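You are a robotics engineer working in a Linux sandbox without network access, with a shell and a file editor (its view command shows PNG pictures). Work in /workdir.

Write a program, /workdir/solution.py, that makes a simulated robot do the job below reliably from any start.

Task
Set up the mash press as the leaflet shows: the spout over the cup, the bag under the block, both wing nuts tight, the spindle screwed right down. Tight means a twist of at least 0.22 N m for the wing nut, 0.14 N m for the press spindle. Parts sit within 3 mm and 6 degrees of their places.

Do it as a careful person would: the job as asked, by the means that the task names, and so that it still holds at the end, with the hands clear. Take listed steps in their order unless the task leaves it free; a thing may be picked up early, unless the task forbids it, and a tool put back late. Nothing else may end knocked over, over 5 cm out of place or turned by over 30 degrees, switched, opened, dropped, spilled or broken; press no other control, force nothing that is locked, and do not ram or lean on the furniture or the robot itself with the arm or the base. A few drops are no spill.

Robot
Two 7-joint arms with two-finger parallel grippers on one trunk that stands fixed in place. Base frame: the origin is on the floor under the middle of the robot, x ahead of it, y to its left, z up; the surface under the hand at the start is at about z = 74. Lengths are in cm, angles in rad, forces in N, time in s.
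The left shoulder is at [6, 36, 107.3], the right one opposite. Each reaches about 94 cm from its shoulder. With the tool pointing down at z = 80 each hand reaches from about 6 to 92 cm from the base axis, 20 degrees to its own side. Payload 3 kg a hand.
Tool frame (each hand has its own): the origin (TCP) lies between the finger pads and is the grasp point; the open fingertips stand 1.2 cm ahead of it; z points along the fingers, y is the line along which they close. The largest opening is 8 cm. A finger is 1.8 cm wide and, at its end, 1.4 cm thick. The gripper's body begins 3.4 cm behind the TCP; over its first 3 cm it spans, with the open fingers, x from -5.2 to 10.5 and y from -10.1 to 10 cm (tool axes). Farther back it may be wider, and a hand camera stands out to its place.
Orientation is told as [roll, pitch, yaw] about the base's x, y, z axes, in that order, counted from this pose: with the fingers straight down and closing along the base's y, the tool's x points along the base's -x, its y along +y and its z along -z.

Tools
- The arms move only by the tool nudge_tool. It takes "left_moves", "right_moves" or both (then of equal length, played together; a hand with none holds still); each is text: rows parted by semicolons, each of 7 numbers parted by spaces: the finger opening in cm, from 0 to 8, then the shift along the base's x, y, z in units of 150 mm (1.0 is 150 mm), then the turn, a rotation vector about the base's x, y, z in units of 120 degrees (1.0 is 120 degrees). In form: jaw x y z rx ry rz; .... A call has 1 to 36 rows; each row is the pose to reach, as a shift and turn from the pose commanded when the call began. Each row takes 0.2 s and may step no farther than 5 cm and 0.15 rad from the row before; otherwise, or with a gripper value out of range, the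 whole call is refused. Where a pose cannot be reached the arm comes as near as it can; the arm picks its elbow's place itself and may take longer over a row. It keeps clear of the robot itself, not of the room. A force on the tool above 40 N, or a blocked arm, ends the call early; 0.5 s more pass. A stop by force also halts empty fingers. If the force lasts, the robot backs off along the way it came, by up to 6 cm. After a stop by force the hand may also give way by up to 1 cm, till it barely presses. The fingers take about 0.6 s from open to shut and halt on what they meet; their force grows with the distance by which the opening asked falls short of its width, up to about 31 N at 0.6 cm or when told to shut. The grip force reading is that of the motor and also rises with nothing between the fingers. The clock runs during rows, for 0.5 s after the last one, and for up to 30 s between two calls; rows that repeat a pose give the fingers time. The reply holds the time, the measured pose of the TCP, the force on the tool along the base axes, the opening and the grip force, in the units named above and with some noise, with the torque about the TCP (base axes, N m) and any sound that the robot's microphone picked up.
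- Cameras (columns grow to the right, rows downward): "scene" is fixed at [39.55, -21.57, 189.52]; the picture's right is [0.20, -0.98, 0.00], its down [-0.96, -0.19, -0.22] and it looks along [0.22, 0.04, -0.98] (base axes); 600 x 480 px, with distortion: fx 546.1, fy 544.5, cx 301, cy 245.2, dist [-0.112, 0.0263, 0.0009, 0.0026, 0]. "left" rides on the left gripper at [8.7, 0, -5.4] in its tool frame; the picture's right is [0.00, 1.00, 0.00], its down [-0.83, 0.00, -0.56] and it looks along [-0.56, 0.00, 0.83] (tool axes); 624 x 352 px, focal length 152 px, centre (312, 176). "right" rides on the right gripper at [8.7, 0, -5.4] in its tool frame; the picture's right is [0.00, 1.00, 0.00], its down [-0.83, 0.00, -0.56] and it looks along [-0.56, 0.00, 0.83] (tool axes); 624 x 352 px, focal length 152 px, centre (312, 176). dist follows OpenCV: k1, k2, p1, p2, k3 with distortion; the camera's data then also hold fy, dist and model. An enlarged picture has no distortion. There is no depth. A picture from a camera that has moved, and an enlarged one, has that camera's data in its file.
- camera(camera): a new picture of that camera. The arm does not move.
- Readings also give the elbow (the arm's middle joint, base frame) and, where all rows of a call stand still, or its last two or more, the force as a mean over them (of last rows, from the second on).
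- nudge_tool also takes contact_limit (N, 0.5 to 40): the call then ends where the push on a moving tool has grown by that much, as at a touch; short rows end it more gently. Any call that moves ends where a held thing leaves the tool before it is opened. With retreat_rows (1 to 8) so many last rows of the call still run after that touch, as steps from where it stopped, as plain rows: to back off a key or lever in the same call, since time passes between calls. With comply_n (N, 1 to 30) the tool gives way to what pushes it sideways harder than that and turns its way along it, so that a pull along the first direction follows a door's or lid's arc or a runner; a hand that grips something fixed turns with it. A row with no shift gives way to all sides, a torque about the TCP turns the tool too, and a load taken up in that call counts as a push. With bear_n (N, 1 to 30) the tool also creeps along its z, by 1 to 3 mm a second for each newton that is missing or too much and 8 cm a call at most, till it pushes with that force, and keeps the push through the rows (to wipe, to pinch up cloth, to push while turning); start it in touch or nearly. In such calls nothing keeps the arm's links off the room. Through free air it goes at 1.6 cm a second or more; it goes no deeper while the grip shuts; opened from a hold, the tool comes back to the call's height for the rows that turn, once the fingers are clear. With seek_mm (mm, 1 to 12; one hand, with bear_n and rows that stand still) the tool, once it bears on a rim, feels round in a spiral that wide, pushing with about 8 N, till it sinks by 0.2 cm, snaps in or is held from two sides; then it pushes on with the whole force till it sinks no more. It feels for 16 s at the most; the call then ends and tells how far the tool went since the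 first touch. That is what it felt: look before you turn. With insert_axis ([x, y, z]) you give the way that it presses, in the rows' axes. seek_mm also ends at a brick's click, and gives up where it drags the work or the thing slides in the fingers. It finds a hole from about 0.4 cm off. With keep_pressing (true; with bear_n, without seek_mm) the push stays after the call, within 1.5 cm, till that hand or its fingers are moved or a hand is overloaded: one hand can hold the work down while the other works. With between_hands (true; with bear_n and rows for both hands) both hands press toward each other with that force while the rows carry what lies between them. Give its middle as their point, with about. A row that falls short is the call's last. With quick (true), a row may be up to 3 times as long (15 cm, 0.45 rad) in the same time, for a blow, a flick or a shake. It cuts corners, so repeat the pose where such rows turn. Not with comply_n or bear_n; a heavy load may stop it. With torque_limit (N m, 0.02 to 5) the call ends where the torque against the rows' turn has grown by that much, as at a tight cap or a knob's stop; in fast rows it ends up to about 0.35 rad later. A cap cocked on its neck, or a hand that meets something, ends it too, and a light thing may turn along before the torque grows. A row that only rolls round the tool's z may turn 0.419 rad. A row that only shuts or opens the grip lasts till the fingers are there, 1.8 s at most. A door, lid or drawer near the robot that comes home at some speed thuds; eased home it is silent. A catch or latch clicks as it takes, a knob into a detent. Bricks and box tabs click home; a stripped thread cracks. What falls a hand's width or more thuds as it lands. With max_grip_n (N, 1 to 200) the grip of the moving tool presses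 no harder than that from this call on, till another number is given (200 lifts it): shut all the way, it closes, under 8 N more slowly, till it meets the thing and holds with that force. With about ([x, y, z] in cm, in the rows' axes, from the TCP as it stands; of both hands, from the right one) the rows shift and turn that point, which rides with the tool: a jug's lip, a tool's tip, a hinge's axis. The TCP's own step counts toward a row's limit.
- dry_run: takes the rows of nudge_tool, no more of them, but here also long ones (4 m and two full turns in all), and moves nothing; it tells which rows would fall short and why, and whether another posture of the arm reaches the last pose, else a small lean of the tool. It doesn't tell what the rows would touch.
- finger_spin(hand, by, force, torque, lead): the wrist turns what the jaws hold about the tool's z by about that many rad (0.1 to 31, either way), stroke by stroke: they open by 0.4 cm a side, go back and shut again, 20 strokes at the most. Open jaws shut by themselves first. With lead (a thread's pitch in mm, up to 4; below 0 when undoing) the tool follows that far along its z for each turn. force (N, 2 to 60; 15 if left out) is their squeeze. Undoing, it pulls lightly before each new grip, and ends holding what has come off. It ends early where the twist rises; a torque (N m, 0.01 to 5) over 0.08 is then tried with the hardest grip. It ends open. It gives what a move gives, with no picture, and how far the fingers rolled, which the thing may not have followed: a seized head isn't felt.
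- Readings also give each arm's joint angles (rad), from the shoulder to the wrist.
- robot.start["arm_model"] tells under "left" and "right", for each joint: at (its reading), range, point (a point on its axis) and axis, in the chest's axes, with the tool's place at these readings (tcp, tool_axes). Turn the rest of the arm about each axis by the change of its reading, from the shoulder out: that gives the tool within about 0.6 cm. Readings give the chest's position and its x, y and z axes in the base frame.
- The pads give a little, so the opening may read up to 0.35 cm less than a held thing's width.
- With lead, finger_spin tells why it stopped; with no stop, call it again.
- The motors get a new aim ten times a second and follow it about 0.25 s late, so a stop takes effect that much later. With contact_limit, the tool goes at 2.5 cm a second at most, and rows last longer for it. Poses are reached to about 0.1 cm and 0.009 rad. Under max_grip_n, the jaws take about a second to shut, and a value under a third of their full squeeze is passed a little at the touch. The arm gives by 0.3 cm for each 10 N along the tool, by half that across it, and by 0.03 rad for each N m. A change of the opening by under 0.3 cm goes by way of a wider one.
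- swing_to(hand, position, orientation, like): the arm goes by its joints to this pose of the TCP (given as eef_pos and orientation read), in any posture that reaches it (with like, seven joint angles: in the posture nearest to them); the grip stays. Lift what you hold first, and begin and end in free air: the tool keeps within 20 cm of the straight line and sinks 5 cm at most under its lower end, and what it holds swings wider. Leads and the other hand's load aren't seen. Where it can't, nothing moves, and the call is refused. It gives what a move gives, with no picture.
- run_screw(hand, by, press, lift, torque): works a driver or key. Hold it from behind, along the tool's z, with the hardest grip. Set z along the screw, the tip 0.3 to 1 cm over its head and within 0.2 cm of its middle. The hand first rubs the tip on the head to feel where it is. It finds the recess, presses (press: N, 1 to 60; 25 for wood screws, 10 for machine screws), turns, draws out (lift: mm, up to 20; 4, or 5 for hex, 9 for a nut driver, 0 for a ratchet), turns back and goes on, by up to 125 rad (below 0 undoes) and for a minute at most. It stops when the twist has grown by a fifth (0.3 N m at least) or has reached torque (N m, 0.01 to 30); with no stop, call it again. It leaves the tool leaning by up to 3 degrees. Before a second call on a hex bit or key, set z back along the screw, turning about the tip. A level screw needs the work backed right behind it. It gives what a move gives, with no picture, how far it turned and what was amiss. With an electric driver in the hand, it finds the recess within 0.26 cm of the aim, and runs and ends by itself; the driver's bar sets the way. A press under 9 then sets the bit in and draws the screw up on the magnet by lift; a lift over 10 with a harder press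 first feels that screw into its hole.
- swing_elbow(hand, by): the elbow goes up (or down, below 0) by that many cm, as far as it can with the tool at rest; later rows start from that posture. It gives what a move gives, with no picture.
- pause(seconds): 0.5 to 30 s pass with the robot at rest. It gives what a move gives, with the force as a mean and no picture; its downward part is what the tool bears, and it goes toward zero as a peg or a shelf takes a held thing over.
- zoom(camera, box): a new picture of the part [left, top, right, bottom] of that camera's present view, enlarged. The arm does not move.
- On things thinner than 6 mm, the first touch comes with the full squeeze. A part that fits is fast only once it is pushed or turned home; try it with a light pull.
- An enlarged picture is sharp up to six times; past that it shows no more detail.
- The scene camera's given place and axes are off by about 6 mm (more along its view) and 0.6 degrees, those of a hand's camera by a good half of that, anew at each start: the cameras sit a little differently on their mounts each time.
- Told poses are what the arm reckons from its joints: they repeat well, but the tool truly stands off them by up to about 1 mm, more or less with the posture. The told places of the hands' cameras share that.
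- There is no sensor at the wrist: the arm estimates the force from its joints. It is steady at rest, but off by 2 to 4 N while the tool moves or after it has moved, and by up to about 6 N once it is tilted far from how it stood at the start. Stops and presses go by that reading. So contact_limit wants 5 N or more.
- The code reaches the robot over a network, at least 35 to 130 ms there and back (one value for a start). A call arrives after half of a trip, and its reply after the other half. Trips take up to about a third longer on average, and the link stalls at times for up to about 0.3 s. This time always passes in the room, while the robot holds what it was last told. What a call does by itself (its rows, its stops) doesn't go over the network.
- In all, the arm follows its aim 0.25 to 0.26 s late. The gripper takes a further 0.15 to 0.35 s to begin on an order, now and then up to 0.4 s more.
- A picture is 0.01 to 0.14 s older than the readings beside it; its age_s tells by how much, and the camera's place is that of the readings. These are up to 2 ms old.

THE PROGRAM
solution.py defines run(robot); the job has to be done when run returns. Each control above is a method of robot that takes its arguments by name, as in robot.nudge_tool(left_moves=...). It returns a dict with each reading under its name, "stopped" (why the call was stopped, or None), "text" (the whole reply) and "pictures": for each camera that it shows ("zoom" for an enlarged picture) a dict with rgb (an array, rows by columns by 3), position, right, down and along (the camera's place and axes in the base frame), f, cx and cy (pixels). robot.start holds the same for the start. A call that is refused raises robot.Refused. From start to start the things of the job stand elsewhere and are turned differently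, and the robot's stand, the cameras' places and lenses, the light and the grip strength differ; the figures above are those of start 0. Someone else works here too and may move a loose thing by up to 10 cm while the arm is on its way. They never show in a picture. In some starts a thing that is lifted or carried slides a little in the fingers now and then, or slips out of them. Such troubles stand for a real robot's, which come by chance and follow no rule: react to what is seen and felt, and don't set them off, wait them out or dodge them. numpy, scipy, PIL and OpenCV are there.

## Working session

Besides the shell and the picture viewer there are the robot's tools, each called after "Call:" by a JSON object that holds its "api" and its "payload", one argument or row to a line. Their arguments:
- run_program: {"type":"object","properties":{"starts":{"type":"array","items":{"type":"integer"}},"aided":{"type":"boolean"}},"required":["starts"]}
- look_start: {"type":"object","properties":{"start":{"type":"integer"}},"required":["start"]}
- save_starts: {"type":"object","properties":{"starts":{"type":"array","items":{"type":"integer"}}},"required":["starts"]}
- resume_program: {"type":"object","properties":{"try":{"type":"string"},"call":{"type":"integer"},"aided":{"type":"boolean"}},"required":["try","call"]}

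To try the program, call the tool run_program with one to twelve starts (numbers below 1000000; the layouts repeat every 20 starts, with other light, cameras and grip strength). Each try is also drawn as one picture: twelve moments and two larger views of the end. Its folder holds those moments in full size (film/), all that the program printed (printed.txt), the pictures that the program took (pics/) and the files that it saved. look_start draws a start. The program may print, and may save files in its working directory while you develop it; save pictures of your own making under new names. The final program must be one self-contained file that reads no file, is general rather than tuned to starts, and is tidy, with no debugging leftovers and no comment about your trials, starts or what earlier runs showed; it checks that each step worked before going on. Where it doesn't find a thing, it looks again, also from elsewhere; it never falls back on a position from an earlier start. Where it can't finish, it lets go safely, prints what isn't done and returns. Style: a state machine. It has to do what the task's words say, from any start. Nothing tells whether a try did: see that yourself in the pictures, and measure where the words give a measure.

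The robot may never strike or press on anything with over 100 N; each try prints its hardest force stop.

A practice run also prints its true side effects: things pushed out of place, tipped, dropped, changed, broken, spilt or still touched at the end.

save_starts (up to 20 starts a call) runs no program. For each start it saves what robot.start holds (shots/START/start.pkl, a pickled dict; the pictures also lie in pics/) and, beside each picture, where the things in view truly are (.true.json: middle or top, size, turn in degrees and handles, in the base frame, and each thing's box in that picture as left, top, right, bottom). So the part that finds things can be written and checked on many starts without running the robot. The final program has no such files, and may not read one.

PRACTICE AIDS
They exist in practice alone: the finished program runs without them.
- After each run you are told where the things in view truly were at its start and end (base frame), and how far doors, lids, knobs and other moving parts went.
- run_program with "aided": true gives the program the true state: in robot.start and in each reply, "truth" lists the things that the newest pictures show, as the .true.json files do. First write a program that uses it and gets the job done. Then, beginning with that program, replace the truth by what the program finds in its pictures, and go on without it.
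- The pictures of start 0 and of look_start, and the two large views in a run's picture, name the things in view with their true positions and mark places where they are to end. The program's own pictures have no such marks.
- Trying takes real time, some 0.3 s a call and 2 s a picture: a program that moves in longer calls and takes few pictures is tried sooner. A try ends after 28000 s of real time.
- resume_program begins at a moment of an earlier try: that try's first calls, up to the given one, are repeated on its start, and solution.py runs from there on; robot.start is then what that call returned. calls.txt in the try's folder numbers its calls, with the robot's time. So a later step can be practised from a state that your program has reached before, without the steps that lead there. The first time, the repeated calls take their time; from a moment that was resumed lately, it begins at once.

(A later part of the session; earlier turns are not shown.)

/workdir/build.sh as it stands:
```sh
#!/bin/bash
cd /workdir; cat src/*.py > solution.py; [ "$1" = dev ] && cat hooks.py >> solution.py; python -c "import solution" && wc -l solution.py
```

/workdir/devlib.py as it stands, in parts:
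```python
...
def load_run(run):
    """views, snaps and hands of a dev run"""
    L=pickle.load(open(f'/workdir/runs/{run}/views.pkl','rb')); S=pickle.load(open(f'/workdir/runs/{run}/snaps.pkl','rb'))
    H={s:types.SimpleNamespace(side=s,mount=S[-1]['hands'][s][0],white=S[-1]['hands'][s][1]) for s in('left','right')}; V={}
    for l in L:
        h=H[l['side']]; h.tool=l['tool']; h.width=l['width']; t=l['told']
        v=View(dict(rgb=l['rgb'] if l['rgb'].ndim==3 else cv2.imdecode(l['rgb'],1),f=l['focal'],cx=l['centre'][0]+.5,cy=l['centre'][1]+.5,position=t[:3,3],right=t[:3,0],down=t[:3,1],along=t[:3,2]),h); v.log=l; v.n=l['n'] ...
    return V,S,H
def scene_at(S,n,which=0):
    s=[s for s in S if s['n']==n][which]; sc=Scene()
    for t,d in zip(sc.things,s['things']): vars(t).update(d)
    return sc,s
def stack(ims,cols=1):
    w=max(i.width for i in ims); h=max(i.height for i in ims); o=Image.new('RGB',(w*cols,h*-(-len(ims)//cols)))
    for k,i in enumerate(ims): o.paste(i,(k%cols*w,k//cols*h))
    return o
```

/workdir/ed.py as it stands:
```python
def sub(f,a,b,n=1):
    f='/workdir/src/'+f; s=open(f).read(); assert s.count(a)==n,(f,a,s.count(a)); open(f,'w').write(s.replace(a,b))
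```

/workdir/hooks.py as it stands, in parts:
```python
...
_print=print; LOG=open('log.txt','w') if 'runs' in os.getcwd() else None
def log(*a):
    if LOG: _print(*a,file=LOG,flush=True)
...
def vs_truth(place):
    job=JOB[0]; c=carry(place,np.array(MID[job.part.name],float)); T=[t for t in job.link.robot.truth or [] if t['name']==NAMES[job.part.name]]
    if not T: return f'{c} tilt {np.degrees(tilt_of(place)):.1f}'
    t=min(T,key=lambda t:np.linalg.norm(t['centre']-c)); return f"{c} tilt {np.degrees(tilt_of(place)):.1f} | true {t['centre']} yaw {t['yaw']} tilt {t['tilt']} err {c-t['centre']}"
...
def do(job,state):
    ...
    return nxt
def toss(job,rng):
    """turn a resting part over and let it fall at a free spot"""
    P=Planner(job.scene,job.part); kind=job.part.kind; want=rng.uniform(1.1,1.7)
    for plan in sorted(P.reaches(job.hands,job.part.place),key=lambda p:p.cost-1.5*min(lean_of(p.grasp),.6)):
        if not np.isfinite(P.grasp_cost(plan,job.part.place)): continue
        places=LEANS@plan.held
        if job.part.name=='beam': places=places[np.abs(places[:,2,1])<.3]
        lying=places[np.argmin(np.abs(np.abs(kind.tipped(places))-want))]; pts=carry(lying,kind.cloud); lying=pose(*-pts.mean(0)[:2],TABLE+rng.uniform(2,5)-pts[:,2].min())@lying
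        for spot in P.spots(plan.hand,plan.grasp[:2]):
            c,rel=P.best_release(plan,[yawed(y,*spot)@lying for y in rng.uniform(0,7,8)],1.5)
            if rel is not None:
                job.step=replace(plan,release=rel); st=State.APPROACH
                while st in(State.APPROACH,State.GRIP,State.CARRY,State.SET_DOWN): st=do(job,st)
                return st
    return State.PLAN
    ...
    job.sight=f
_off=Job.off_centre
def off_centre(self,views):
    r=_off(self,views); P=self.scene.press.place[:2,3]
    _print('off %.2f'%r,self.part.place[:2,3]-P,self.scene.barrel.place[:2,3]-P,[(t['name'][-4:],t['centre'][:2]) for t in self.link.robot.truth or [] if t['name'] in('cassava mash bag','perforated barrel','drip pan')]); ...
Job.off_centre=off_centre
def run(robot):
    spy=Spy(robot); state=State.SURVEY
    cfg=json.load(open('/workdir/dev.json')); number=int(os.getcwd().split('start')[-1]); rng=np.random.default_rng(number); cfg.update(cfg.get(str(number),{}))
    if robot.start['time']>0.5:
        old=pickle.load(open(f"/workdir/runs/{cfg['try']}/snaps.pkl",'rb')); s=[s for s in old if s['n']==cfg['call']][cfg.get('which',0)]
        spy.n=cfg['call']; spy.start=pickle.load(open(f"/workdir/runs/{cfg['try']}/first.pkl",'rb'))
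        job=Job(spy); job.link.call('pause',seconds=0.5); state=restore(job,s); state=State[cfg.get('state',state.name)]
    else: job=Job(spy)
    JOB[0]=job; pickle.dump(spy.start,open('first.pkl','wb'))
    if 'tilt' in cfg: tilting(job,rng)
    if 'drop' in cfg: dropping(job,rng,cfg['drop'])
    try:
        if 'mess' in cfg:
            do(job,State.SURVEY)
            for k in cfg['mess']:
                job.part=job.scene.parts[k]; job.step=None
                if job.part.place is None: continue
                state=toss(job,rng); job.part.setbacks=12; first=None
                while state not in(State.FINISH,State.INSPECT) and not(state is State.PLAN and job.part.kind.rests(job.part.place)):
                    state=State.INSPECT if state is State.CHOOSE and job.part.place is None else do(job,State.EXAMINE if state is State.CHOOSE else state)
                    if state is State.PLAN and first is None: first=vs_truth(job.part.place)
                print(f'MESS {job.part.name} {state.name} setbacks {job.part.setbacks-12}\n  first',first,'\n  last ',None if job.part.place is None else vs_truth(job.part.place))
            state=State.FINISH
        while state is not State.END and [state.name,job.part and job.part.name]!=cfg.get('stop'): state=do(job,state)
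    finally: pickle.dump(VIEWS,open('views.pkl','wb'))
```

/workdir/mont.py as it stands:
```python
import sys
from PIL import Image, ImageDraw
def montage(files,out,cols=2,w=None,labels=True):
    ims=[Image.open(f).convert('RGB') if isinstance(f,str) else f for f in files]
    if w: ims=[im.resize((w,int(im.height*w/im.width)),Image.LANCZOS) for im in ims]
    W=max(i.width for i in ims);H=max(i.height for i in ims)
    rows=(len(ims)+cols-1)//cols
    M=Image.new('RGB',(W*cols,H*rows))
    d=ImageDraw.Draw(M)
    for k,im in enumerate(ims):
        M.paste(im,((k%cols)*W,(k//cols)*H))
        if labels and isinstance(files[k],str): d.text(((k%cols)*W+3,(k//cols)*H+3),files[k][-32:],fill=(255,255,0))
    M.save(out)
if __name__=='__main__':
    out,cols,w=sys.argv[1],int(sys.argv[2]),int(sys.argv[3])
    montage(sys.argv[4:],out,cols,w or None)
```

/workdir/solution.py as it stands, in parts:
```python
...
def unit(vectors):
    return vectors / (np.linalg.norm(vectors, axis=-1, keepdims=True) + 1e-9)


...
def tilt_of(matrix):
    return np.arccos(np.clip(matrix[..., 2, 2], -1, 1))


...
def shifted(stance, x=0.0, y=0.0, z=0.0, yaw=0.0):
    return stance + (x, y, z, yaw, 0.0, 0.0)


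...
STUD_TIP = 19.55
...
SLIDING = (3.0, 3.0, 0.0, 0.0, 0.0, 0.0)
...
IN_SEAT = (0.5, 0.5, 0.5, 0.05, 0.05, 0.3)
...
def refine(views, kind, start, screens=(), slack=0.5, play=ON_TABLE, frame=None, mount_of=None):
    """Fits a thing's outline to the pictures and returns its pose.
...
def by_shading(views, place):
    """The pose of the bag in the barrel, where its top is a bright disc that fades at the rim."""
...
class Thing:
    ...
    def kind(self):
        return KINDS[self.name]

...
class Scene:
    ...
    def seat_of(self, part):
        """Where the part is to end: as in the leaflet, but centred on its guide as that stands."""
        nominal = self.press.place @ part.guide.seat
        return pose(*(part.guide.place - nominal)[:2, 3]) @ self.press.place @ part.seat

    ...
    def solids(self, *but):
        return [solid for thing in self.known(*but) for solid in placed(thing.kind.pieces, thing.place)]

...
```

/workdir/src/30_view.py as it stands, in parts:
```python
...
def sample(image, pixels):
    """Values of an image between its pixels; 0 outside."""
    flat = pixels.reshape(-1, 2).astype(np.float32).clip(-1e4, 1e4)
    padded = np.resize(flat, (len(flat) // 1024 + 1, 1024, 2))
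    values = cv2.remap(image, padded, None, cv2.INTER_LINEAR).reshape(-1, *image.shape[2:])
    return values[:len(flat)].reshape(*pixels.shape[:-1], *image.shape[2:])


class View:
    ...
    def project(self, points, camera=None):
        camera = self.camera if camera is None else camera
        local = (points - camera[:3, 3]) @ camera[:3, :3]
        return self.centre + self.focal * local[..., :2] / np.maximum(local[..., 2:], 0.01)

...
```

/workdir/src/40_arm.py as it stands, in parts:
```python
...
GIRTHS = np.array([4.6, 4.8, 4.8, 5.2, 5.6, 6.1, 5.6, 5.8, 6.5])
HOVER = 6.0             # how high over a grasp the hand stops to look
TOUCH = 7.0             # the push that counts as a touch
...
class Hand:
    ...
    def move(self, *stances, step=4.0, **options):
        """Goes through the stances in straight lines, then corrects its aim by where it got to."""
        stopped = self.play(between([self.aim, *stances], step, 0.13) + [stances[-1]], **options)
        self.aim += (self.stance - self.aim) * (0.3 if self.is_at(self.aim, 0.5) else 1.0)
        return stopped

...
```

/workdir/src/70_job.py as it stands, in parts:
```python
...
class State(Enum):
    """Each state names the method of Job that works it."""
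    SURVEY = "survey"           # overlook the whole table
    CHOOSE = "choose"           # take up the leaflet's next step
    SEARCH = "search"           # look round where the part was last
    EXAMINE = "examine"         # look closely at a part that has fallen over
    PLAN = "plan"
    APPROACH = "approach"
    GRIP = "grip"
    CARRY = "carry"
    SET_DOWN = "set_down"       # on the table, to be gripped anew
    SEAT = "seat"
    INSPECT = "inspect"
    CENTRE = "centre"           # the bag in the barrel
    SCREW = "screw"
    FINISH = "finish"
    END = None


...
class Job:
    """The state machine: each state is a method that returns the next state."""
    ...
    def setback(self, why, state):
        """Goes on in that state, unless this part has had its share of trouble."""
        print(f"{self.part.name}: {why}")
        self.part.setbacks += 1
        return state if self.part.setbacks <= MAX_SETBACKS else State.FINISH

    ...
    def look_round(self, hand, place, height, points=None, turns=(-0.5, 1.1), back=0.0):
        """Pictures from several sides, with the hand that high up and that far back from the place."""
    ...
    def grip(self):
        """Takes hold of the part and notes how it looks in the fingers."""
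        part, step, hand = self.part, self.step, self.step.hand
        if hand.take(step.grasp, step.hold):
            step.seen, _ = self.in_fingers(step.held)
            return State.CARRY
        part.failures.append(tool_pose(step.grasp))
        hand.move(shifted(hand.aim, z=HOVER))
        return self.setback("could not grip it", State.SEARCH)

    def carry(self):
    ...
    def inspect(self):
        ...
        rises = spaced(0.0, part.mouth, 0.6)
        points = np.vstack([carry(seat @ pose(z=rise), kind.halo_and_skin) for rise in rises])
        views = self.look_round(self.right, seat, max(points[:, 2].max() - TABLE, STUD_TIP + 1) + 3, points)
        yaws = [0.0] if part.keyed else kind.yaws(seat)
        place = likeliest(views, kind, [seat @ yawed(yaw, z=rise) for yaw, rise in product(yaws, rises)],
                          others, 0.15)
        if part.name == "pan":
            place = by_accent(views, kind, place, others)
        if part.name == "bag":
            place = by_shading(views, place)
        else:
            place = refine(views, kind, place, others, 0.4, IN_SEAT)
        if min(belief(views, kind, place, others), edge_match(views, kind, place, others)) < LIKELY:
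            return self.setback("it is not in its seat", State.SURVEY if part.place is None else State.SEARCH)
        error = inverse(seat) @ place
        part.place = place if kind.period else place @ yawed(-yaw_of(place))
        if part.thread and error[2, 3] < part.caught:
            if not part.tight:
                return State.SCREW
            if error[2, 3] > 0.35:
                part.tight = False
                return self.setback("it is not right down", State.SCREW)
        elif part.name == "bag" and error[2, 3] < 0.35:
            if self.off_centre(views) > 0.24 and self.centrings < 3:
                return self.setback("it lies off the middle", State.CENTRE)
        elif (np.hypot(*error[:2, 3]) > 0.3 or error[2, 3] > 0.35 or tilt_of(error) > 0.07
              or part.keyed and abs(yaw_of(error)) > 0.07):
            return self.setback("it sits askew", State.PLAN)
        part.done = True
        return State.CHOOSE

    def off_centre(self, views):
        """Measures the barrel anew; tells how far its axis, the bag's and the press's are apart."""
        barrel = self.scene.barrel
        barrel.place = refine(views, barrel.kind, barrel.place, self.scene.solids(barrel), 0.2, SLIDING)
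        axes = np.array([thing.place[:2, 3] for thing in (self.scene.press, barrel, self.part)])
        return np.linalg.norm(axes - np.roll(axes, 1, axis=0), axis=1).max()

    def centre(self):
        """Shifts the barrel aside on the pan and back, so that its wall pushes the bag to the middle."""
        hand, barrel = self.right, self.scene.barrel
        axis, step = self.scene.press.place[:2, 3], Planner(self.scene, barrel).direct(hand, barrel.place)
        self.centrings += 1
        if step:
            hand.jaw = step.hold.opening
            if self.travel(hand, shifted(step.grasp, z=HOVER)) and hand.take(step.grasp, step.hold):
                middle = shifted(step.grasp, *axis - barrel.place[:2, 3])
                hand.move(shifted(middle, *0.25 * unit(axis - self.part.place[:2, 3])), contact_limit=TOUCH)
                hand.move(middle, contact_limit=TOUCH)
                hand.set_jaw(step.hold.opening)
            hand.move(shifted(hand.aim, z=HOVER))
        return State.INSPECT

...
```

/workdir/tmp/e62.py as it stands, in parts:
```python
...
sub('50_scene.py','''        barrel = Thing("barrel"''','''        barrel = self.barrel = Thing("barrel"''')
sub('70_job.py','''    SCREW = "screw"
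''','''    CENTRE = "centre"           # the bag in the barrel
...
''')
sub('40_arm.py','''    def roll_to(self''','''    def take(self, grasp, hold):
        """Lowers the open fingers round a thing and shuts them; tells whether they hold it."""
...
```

```bash
cd /workdir && cat > tmp/e63.py <<'E'
from ed import sub
import re
sub('70_job.py','''        if part.name == "bag":
            place = by_shading(views, place)
        else:
            place = refine(views, kind, place, others, 0.4, IN_SEAT)
''','''        if part.name != "bag":      # in the barrel it shows no sharp edges
            place = refine(views, kind, place, others, 0.4, IN_SEAT)
''')
sub('70_job.py','''        elif part.name == "bag" and error[2, 3] < 0.35:
            if self.off_centre(views) > 0.24 and self.centrings < 3:
                return self.setback("it lies off the middle", State.CENTRE)
''','''        elif part.name == "bag" and error[2, 3] < 0.35:
            return State.PEER
''')
sub('70_job.py','''    CENTRE = "centre"           # the bag in the barrel
''','''    PEER = "peer"               # into the barrel, at the bag
    CENTRE = "centre"
''')
sub('70_job.py','''    def off_centre(self, views):
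        """Measures the barrel anew; tells how far its axis, the bag's and the press's are apart."""
        barrel = self.scene.barrel
        barrel.place = refine(views, barrel.kind, barrel.place, self.scene.solids(barrel), 0.2, SLIDING)
        axes = np.array([thing.place[:2, 3] for thing in (self.scene.press, barrel, self.part)])
        return np.linalg.norm(axes - np.roll(axes, 1, axis=0), axis=1).max()
''','''    def peer(self):
        """Looks straight down into the barrel, whether it and the bag are on the press's axis."""
        press, barrel, bag = self.scene.press, self.scene.barrel, self.part
        views = self.look_round(self.right, press.place, STUD_TIP + 4, carry(barrel.place, barrel.kind.skin),
                                back=CAMERA_AHEAD)
        barrel.place = refine(views, barrel.kind, barrel.place, self.scene.solids(barrel), 0.3, SLIDING)
        bag.place = by_shading(views, self.scene.seat_of(bag))
        axes = np.array([thing.place[:2, 3] for thing in (press, barrel, bag)])
        if np.linalg.norm(axes - np.roll(axes, 1, axis=0), axis=1).max() > 0.22 and self.centrings < 3:
            return self.setback("it lies off the middle", State.CENTRE)
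        bag.done = True
        return State.CHOOSE
''')
sub('70_job.py','''*0.25 * unit(axis''','''*0.3 * unit(axis''')
sub('70_job.py','''            hand.move(shifted(hand.aim, z=HOVER))
        return State.INSPECT
''','''            hand.move(shifted(hand.aim, z=HOVER))
        return State.PEER
''')
sub('40_arm.py','''HOVER = 6.0 ''','''CAMERA_AHEAD = 8.7      # of the TCP
HOVER = 6.0 ''')
s=open('hooks.py').read()
a=s.index('_off=Job.off_centre'); b=s.index('def run(robot):\n    spy')
s=s[:a]+'''_peer=Job.peer
def peer(self):
    r=_peer(self); P=self.scene.press.place[:2,3]
    _print('peer',self.part.place[:2,3]-P,self.scene.barrel.place[:2,3]-P,[(t['name'][-4:],t['centre'][:2]) for t in self.link.robot.truth or [] if t['name'] in('cassava mash bag','perforated barrel','drip pan')]); return r
Job.peer=peer
'''+s[b:]
s=s.replace("def toss(job,rng):","def toss(job,rng,want=None,high=(2,5)):").replace("want=rng.uniform(1.1,1.7)","want=want or rng.uniform(1.1,1.7)").replace("rng.uniform(2,5)-pts","rng.uniform(*high)-pts")
s=s.replace("                state=toss(job,rng); job","""                state=toss(job,rng)
                for _ in range(3 if 'deep' in cfg else 0):
                    while state in(State.SEARCH,State.EXAMINE): state=do(job,state)
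                    if state is not State.PLAN or tilt_of(job.part.place)>1.9: break
                    state=toss(job,rng,2.2,(.3,.6)) if tilt_of(job.part.place)>1 else toss(job,rng)
                job""")
s=s.replace("job.part.setbacks=12; first=None","job.part.setbacks=12; job.part.failures=[]; first=vs_truth(job.part.place) if state is State.PLAN else None")
open('hooks.py','w').write(s)
E
PYTHONPATH=. python3 tmp/e63.py && python3 - <<'E'
import json
c={str(k):{"tilt":1,"stop":["PLAN","block"]} for k in (55,56,58,59,67)}
c.update({str(k):{"mess":[6,7],"deep":1} for k in (60,62,65)})
json.dump(c,open('/workdir/dev.json','w'))
E
./build.sh dev; python3 -c "import ast;ast.parse(open('/workdir/solution.py').read())"
```

```text
2058 solution.py
```

Call:
{"api": "run_program", "payload": {
  "starts": [55,56,58,59,67,60,62,65],
  "aided": true
}}

```text
start 55: the program ran to its end; ended at 374 s after 187 calls; force stops 0; side effects: none; picture: runs/057_start55/film.png
truly, at the start (base frame, cm): drip cup middle [48.7, -9.8, 75.8], turned -139.0 degrees; drip pan middle [61.2, 8.8, 75.0], turned 27.0 degrees; perforated barrel middle [78.7, -17.3, 77.3], turned 169.0 degrees; cassava mash bag middle [83.6, 8.1, 76.6], turned 95.0 degrees; pressing block middle [76.3, -38.6, 75.8], turned -135.0 degrees; cross beam middle [40.0, -44.9, 75.4], turned 127.0 degrees; wing nut middle [48.9, -31.2, 75.2], turned -153.0 degrees; wing nut middle [63.6, -42.3, 75.2], turned 173.0 degrees; press spindle middle [84.2, -47.5, 75.5], turned -7.0 degrees; new millstone middle [59.6, -62.5, 76.5], turned -80.0 degrees; spindle holder middle [73.1, -48.5, 75.8], turned -90.0 degrees
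truly, at the end (base frame, cm): drip cup middle [57.0, -19.0, 76.4], turned -173.0 degrees; drip pan middle [65.4, -18.9, 79.5], turned -92.0 degrees; perforated barrel middle [67.1, -19.0, 82.2], turned -104.0 degrees; cassava mash bag middle [67.0, -19.1, 82.0], turned -47.0 degrees; pressing block middle [76.3, -38.6, 75.8], turned -135.0 degrees; cross beam middle [40.0, -44.9, 75.4], turned 127.0 degrees; wing nut middle [48.9, -31.2, 75.2], turned -153.0 degrees; wing nut middle [63.6, -42.3, 75.2], turned 173.0 degrees; press spindle middle [84.2, -47.5, 75.5], turned -7.0 degrees; leaflet middle [94.4, -19.0, 87.3], turned -90.0 degrees; spindle holder middle [73.1, -48.5, 75.8], turned -90.0 degrees
bag: it lies off the middle
peer [-0.15 -0.33] [ 0.02 -0.16] [(' pan', [65.3, -19.0]), ('rrel', [67.0, -19.1]), (' bag', [66.9, -19.3])]
bag: it lies off the middle
peer [-0.15 -0.12] [0.02 0.06] [(' pan', [65.4, -18.9]), ('rrel', [67.0, -18.9]), (' bag', [67.0, -19.1])]
bag: it lies off the middle
peer [-0.12 -0.12] [ 0.07 -0.  ] [(' pan', [65.4, -18.9]), ('rrel', [67.1, -19.0]), (' bag', [67.0, -19.1])]
peer [-0.12 -0.15] [0.03 0.02] [(' pan', [65.4, -18.9]), ('rrel', [67.1, -19.0]), (' bag', [67.0, -19.1])]

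start 56: the program ran to its end; ended at 390 s after 185 calls; force stops 0; side effects: none; picture: runs/057_start56/film.png
truly, at the start (base frame, cm): drip cup middle [44.9, -11.9, 75.8], turned 172.0 degrees; drip pan middle [55.1, 15.6, 75.0], turned 22.0 degrees; perforated barrel middle [71.5, 7.4, 77.3], turned 146.0 degrees; cassava mash bag middle [73.3, 24.8, 76.6], turned -56.0 degrees; pressing block middle [77.9, -33.8, 75.8], turned -105.0 degrees; cross beam middle [56.3, -36.0, 75.4], turned -76.0 degrees; wing nut middle [54.5, -17.5, 75.2], turned -121.0 degrees; wing nut middle [64.2, -36.7, 75.2], turned 53.0 degrees; press spindle middle [88.9, -41.5, 75.5], turned -34.0 degrees
truly, at the end (base frame, cm): drip cup middle [62.1, -14.0, 76.4], turned 123.0 degrees; drip pan middle [70.4, -14.0, 79.5], turned -91.0 degrees; perforated barrel middle [72.1, -14.0, 82.2], turned 149.0 degrees; cassava mash bag middle [71.9, -14.1, 82.0], turned -89.0 degrees; pressing block middle [77.9, -33.8, 75.8], turned -105.0 degrees; cross beam middle [56.3, -36.0, 75.4], turned -76.0 degrees; wing nut middle [54.5, -17.5, 75.2], turned -121.0 degrees; wing nut middle [64.2, -36.7, 75.2], turned 53.0 degrees; press spindle middle [88.9, -41.5, 75.5], turned -34.0 degrees; leaflet middle [98.8, -11.6, 87.3], turned -88.0 degrees; spindle holder middle [78.0, -43.5, 75.8], turned -90.0 degrees
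bag: it lies off the middle
peer [-0.33 -0.09] [-0.    0.07] [(' pan', [70.3, -13.9]), ('rrel', [72.0, -14.0]), (' bag', [71.8, -14.1])]
bag: it lies off the middle
peer [-0.21 -0.06] [0.05 0.05] [(' pan', [70.4, -14.0]), ('rrel', [72.1, -14.0]), (' bag', [71.9, -14.1])]
bag: it lies off the middle
peer [-0.21 -0.12] [0.05 0.  ] [(' pan', [70.4, -14.0]), ('rrel', [72.1, -14.0]), (' bag', [71.9, -14.1])]
peer [-0.24 -0.12] [0.05 0.01] [(' pan', [70.4, -14.0]), ('rrel', [72.1, -14.0]), (' bag', [71.9, -14.1])]

start 58: the program ran to its end; ended at 535 s after 228 calls; force stops 0; side effects: none; picture: runs/057_start58/film.png
truly, at the start (base frame, cm): drip cup middle [58.0, 2.8, 75.8], turned -140.0 degrees; drip pan middle [61.0, 18.5, 75.0], turned 33.0 degrees; perforated barrel middle [75.8, 7.0, 77.3], turned 116.0 degrees; cassava mash bag middle [88.1, 15.5, 76.6], turned -72.0 degrees; pressing block middle [81.1, -30.3, 75.8], turned 12.0 degrees; cross beam middle [52.3, -12.0, 75.4], turned -56.0 degrees; wing nut middle [62.1, -34.7, 75.2], turned -154.0 degrees; wing nut middle [58.8, -40.7, 75.2], turned -94.0 degrees; press spindle middle [93.8, -42.2, 75.5], turned -43.0 degrees
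truly, at the end (base frame, cm): drip cup middle [62.1, -13.9, 76.4], turned 171.0 degrees; drip pan middle [70.2, -13.9, 79.5], turned -91.0 degrees; perforated barrel middle [72.0, -14.0, 82.2], turned 149.0 degrees; cassava mash bag middle [72.1, -13.9, 82.0], turned 160.0 degrees; pressing block middle [81.1, -30.3, 75.8], turned 12.0 degrees; cross beam middle [52.3, -12.0, 75.4], turned -56.0 degrees; wing nut middle [62.1, -34.7, 75.2], turned -154.0 degrees; wing nut middle [58.8, -40.7, 75.2], turned -94.0 degrees; press spindle middle [93.8, -42.2, 75.5], turned -43.0 degrees; leaflet middle [99.4, -14.0, 87.3], turned -90.0 degrees; spindle holder middle [78.1, -43.5, 75.8], turned -90.0 degrees
pan: it slipped from the fingers
bag: it slipped from the fingers
bag: it lies off the middle
peer [0.42 0.21] [0.14 0.1 ] [(' pan', [70.4, -13.9]), ('rrel', [72.1, -13.9]), (' bag', [72.3, -13.8])]
bag: it lies off the middle
peer [-0.03  0.3 ] [-0.03  0.  ] [(' pan', [70.2, -13.9]), ('rrel', [72.0, -14.0]), (' bag', [72.1, -13.9])]
bag: it lies off the middle
peer [0.33 0.12] [ 0.03 -0.06] [(' pan', [70.3, -14.0]), ('rrel', [72.0, -14.1]), (' bag', [72.2, -13.9])]
peer [-0.03  0.3 ] [0.   0.02] [(' pan', [70.2, -13.9]), ('rrel', [72.0, -14.0]), (' bag', [72.1, -13.9])]

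start 59: the program ran to its end; ended at 395 s after 196 calls; force stops 0; side effects: none; picture: runs/057_start59/film.png
truly, at the start (base frame, cm): drip cup middle [55.1, -2.6, 75.8], turned -141.0 degrees; drip pan middle [52.0, 13.8, 75.0], turned -94.0 degrees; perforated barrel middle [82.4, -26.6, 77.3], turned 66.0 degrees; cassava mash bag middle [74.2, 18.8, 76.6], turned 143.0 degrees; pressing block middle [76.2, -38.9, 75.8], turned -44.0 degrees; cross beam middle [59.9, -40.2, 75.4], turned -92.0 degrees; wing nut middle [66.9, -34.8, 75.2], turned 82.0 degrees; wing nut middle [69.8, -48.6, 75.2], turned -92.0 degrees; press spindle middle [83.5, -45.5, 75.5], turned 21.0 degrees; new millstone middle [64.6, -62.5, 76.5], turned -80.0 degrees; thumb nut middle [58.1, -72.5, 74.8], turned 90.0 degrees
truly, at the end (base frame, cm): drip cup middle [62.1, -19.0, 76.4], turned 170.0 degrees; drip pan middle [70.3, -19.0, 79.5], turned -92.0 degrees; perforated barrel middle [72.0, -19.0, 82.2], turned 145.0 degrees; cassava mash bag middle [72.0, -18.9, 82.0], turned 89.0 degrees; pressing block middle [76.2, -38.9, 75.8], turned -44.0 degrees; cross beam middle [59.9, -40.2, 75.4], turned -92.0 degrees; wing nut middle [66.9, -34.8, 75.2], turned 82.0 degrees; wing nut middle [69.8, -48.6, 75.2], turned -92.0 degrees; press spindle middle [83.5, -45.5, 75.5], turned 21.0 degrees; leaflet middle [99.4, -19.0, 87.3], turned -90.0 degrees; spindle holder middle [78.1, -48.5, 75.8], turned -90.0 degrees
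bag: it lies off the middle
peer [-0.18  0.57] [-0.02  0.15] [(' pan', [70.4, -18.9]), ('rrel', [72.0, -18.9]), (' bag', [71.9, -18.7])]
bag: it lies off the middle
peer [-0.18  0.36] [-0.03 -0.01] [(' pan', [70.3, -19.0]), ('rrel', [72.0, -19.0]), (' bag', [72.0, -18.9])]
bag: it lies off the middle
peer [-0.09  0.33] [ 0.06 -0.04] [(' pan', [70.3, -19.1]), ('rrel', [72.0, -19.0]), (' bag', [72.0, -18.9])]
peer [-0.18  0.33] [-0.05 -0.04] [(' pan', [70.3, -19.0]), ('rrel', [72.0, -19.0]), (' bag', [72.0, -18.9])]

start 67: the program ran to its end; ended at 456 s after 210 calls; force stops 0; side effects: none; picture: runs/057_start67/film.png
truly, at the start (base frame, cm): drip cup middle [53.5, 1.1, 75.8], turned 135.0 degrees; drip pan middle [57.5, 16.1, 75.0], turned 60.0 degrees; perforated barrel middle [84.5, -0.8, 77.3], turned 7.0 degrees; cassava mash bag middle [80.9, 9.3, 76.6], turned 28.0 degrees; pressing block middle [83.7, -24.5, 75.8], turned -83.0 degrees; cross beam middle [56.5, -28.5, 75.4], turned -27.0 degrees; wing nut middle [71.0, -34.2, 75.2], turned 154.0 degrees; wing nut middle [49.8, -42.6, 75.2], turned 164.0 degrees; press spindle middle [71.4, -45.2, 75.5], turned 23.0 degrees; new millstone middle [64.6, -57.5, 76.5], turned -80.0 degrees
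truly, at the end (base frame, cm): drip cup middle [62.1, -14.0, 76.4], turned 91.0 degrees; drip pan middle [70.2, -14.0, 79.5], turned -89.0 degrees; perforated barrel middle [72.0, -14.0, 82.2], turned -124.0 degrees; cassava mash bag middle [72.1, -13.9, 82.0], turned 7.0 degrees; pressing block middle [83.7, -24.5, 75.8], turned -83.0 degrees; cross beam middle [56.5, -28.5, 75.4], turned -27.0 degrees; wing nut middle [71.0, -34.2, 75.2], turned 154.0 degrees; wing nut middle [49.8, -42.6, 75.2], turned 164.0 degrees; press spindle middle [71.4, -45.2, 75.5], turned 23.0 degrees; leaflet middle [99.4, -14.0, 87.3], turned -90.0 degrees; spindle holder middle [78.0, -43.5, 75.8], turned -90.0 degrees
bag: it lies off the middle
peer [0.39 0.3 ] [0.1  0.14] [(' pan', [70.3, -13.9]), ('rrel', [72.1, -13.9]), (' bag', [72.3, -13.7])]
bag: it lies off the middle
peer [-0.09  0.24] [-0.08 -0.01] [(' pan', [70.2, -14.0]), ('rrel', [71.9, -14.0]), (' bag', [72.1, -13.9])]
bag: it lies off the middle
peer [0.21 0.  ] [-0.01 -0.09] [(' pan', [70.3, -14.1]), ('rrel', [72.0, -14.1]), (' bag', [72.2, -14.0])]
peer [-0.06  0.18] [-0.03  0.05] [(' pan', [70.2, -14.0]), ('rrel', [72.0, -14.0]), (' bag', [72.1, -13.9])]

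start 60: the program ran to its end; ended at 475 s after 196 calls; force stops 0; side effects: none; picture: runs/057_start60/film.png
truly, at the start (base frame, cm): drip cup middle [55.3, -14.2, 75.8], turned -124.0 degrees; drip pan middle [48.5, 3.6, 75.0], turned -102.0 degrees; perforated barrel middle [73.6, 9.4, 77.3], turned -120.0 degrees; cassava mash bag middle [86.4, 17.8, 76.6], turned -116.0 degrees; pressing block middle [80.3, -33.4, 75.8], turned -52.0 degrees; cross beam middle [56.5, -31.0, 75.4], turned -66.0 degrees; wing nut middle [69.5, -30.9, 75.2], turned -88.0 degrees; wing nut middle [64.6, -44.7, 75.2], turned 72.0 degrees; press spindle middle [92.8, -42.0, 75.5], turned 46.0 degrees
truly, at the end (base frame, cm): drip cup middle [55.3, -14.2, 75.8], turned -124.0 degrees; drip pan middle [48.5, 3.6, 75.0], turned -102.0 degrees; perforated barrel middle [73.6, 9.4, 77.3], turned -120.0 degrees; cassava mash bag middle [86.4, 17.8, 76.6], turned -116.0 degrees; pressing block middle [80.3, -33.4, 75.8], turned -52.0 degrees; cross beam middle [56.5, -31.0, 75.4], turned -66.0 degrees; wing nut middle [44.5, -38.7, 75.2], turned 44.0 degrees; wing nut middle [48.1, -50.3, 75.2], turned -136.0 degrees; press spindle middle [92.8, -42.0, 75.5], turned 46.0 degrees
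MESS nut PLAN setbacks 2
  first [ 49.59 -49.07  74.84] tilt 124.3 | true [49.5, -49.1, 74.8] yaw 70.0 tilt 123 err [0.09 0.03 0.04] 
  last  [ 48.14 -50.29  75.2 ] tilt 0.0 | true [48.1, -50.3, 75.2] yaw -136.0 tilt 0 err [0.04 0.01 0.  ]
MESS nut PLAN setbacks 1
  first [ 40.78 -38.35  74.93] tilt 89.8 | true [40.8, -38.3, 74.9] yaw 137.0 tilt 90 err [-0.02 -0.05  0.03] 
  last  [ 44.49 -38.73  75.2 ] tilt 0.0 | true [44.5, -38.7, 75.2] yaw 44.0 tilt 0 err [-0.01 -0.03  0.  ]
Not done: cup, pan, barrel, bag, block, beam, nut, nut, spindle

start 62: the program ran to its end; ended at 564 s after 232 calls; force stops 0; side effects: none; picture: runs/057_start62/film.png
truly, at the start (base frame, cm): drip cup middle [49.6, -11.8, 75.8], turned 171.0 degrees; drip pan middle [59.7, 5.5, 75.0], turned 89.0 degrees; perforated barrel middle [78.6, -8.2, 77.3], turned 154.0 degrees; cassava mash bag middle [75.4, 2.7, 76.6], turned 70.0 degrees; pressing block middle [71.0, -37.4, 75.8], turned -77.0 degrees; cross beam middle [47.4, -42.4, 75.4], turned 126.0 degrees; wing nut middle [52.7, -27.9, 75.2], turned -92.0 degrees; wing nut middle [61.5, -38.9, 75.2], turned -110.0 degrees; press spindle middle [83.1, -49.0, 75.5], turned -161.0 degrees; new millstone middle [59.6, -62.5, 76.5], turned -80.0 degrees; spindle holder middle [73.0, -48.5, 75.8], turned -90.0 degrees
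truly, at the end (base frame, cm): drip cup middle [49.6, -11.8, 75.8], turned 171.0 degrees; drip pan middle [59.7, 5.5, 75.0], turned 89.0 degrees; perforated barrel middle [78.6, -8.2, 77.3], turned 154.0 degrees; cassava mash bag middle [75.4, 2.7, 76.6], turned 70.0 degrees; pressing block middle [71.0, -37.4, 75.8], turned -77.0 degrees; cross beam middle [47.4, -42.4, 75.4], turned 126.0 degrees; wing nut middle [44.4, -23.8, 75.2], turned -46.0 degrees; wing nut middle [44.2, -0.2, 75.2], turned 44.0 degrees; press spindle middle [83.1, -49.0, 75.5], turned -161.0 degrees
nut: no room for the fingers
MESS nut PLAN setbacks 2
  first [ 37.81 -20.49  74.9 ] tilt 121.4 | true [37.9, -20.4, 74.8] yaw 62.0 tilt 123 err [-0.09 -0.09  0.1 ] 
  last  [44.16 -0.32 75.2 ] tilt 0.0 | true [44.2, -0.2, 75.2] yaw 44.0 tilt 0 err [-0.04 -0.12  0.  ]
MESS nut PLAN setbacks 1
  first [ 45.48 -25.58  75.01] tilt 89.2 | true [45.5, -25.5, 74.9] yaw 50.0 tilt 90 err [-0.02 -0.08  0.11] 
  last  [ 44.33 -23.87  75.2 ] tilt 0.0 | true [44.4, -23.8, 75.2] yaw -46.0 tilt 0 err [-0.07 -0.07  0.  ]
Not done: cup, pan, barrel, bag, block, beam, nut, nut, spindle

start 65: the program ran to its end; ended at 424 s after 163 calls; force stops 0; side effects: none; picture: runs/057_start65/film.png
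truly, at the start (base frame, cm): drip cup middle [51.6, -12.2, 75.8], turned -78.0 degrees; drip pan middle [61.0, 17.3, 75.0], turned 175.0 degrees; perforated barrel middle [69.1, 2.0, 77.3], turned 97.0 degrees; cassava mash bag middle [56.0, -2.6, 76.6], turned -26.0 degrees; pressing block middle [73.1, -39.3, 75.8], turned -79.0 degrees; cross beam middle [49.0, -39.8, 75.4], turned 154.0 degrees; wing nut middle [63.5, -39.5, 75.2], turned -146.0 degrees; wing nut middle [61.9, -51.0, 75.2], turned -37.0 degrees; press spindle middle [89.6, -49.5, 75.5], turned 30.0 degrees
truly, at the end (base frame, cm): drip cup middle [51.6, -12.2, 75.8], turned -78.0 degrees; drip pan middle [61.0, 17.3, 75.0], turned 175.0 degrees; perforated barrel middle [69.1, 2.0, 77.3], turned 97.0 degrees; cassava mash bag middle [56.0, -2.6, 76.6], turned -26.0 degrees; pressing block middle [73.1, -39.3, 75.8], turned -79.0 degrees; cross beam middle [49.0, -39.8, 75.4], turned 154.0 degrees; wing nut middle [44.4, 8.1, 75.2], turned -105.0 degrees; wing nut middle [44.4, -50.6, 75.2], turned -163.0 degrees; press spindle middle [89.6, -49.5, 75.5], turned 30.0 degrees
MESS nut PLAN setbacks 1
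  first [45.49  9.18 74.9 ] tilt 88.9 | true [45.5, 9.2, 74.9] yaw 116.0 tilt 90 err [-0.01 -0.02  0.  ] 
  last  [44.4   8.07 75.2 ] tilt 0.0 | true [44.4, 8.1, 75.2] yaw -105.0 tilt 0 err [ 0.   -0.03  0.  ]
MESS nut PLAN setbacks 1
  first [ 37.89 -49.31  74.97] tilt 90.8 | true [37.9, -49.3, 74.9] yaw -108.0 tilt 90 err [-0.01 -0.01  0.07] 
  last  [ 44.38 -50.63  75.2 ] tilt 0.0 | true [44.4, -50.6, 75.2] yaw -163.0 tilt 0 err [-0.02 -0.03  0.  ]
Not done: cup, pan, barrel, bag, block, beam, nut, nut, spindle
```

```bash
cd /workdir && cat > t_bag5.py <<'E'
from devlib import *
C=[]
for d in sorted(sum([glob.glob(f'runs/{p}*') for p in sys.argv[1:]],[])):
    V,S,H=load_run(d.split('/')[1])
    for a,b in zip(S,S[1:]+[None]):
        if a['state']=='PEER' or a['state']=='INSPECT' and a['part']==3:
            sc,_=scene_at([a],a['n']); vs=[V[n] for n in sorted(V) if n>a['n']][:2]
            T={t['name']:np.array(t['centre']) for v in vs for t in v.log['truth']}
            if abs(T['cassava mash bag'][2]-82)<.2: C.append((d[5:]+a['state'][0],sc.press.place,[dict(rgb=v.rgb,focal=v.focal,centre=v.centre,told=v.told,tool=v.tool,mount=v.hand.mount,white=v.hand.white) for v in vs],T,vs))
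pickle.dump([c[:4] for c in C],open('tmp/bags2.pkl','wb'))
ims=[]
for d,P,_,T,vs in [c for c in C if c[0][-1]=='P'][:20]:
    for v in vs[:1]:
        run=np.linspace(-4,4,260); g=np.stack(np.meshgrid(run,run),-1); Q=np.dstack([g+T['cassava mash bag'][:2],np.full((260,260),84.3)])
        im=Image.fromarray(sample(v.rgb,v.project(Q)).astype(np.uint8)); dr=ImageDraw.Draw(im); r=2.6*32.5; dr.ellipse((130-r,130-r,130+r,130+r),outline=(0,255,0)); dr.text((2,2),d[-4:]+str(T['cassava mash bag'][:2]-T['perforated barrel'][:2]),fill=(255,0,0)); ims.append(im)
stack([ims[k] for k in (0,1,4,5,8,9,12,13,16,17)],5).save('tmp/v.png')
E
python3 t_bag5.py 056 057
```

```text
(no output)
```

View /workdir/tmp/v.png

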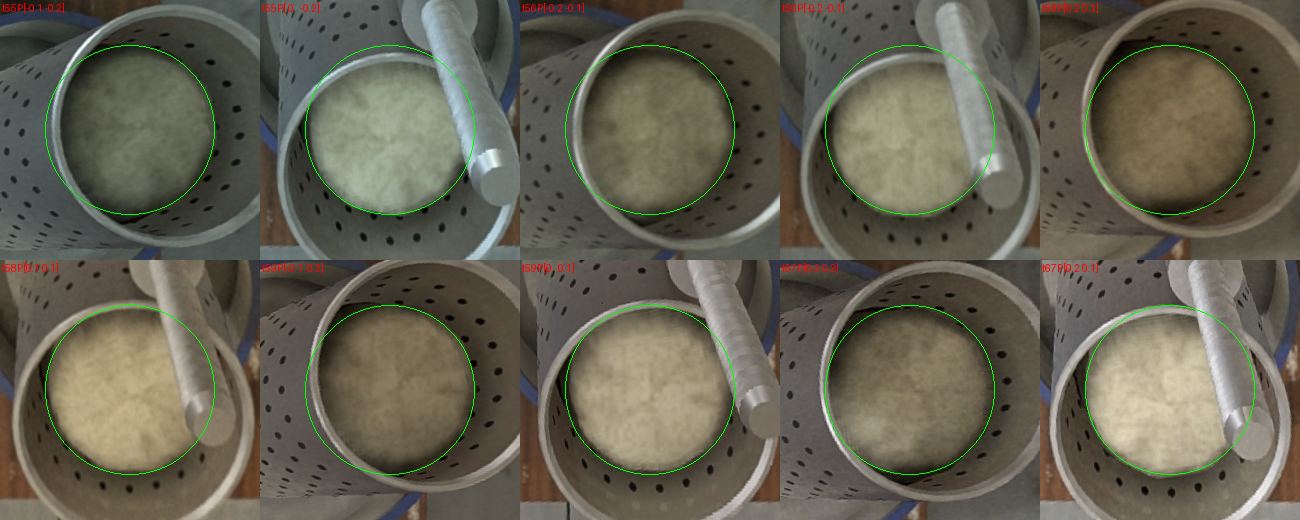

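```bash
cd /workdir && cat > tmp/e64.py <<'E'
from ed import sub
sub('40_arm.py','''CAMERA_AHEAD = 8.7      # of the TCP''','''CAMERA_BACK = 8.7       # how far behind the TCP the camera rides''')
sub('70_job.py','''                                back=CAMERA_AHEAD)''','''                                (1.9, 3.0), -CAMERA_BACK)''')
E
PYTHONPATH=. python3 tmp/e64.py && python3 - <<'E'
import json
c={"tilt":1,"stop":["PLAN","block"]}
json.dump(c,open('/workdir/dev.json','w'))
E
./build.sh dev
```

```text
2058 solution.py
```

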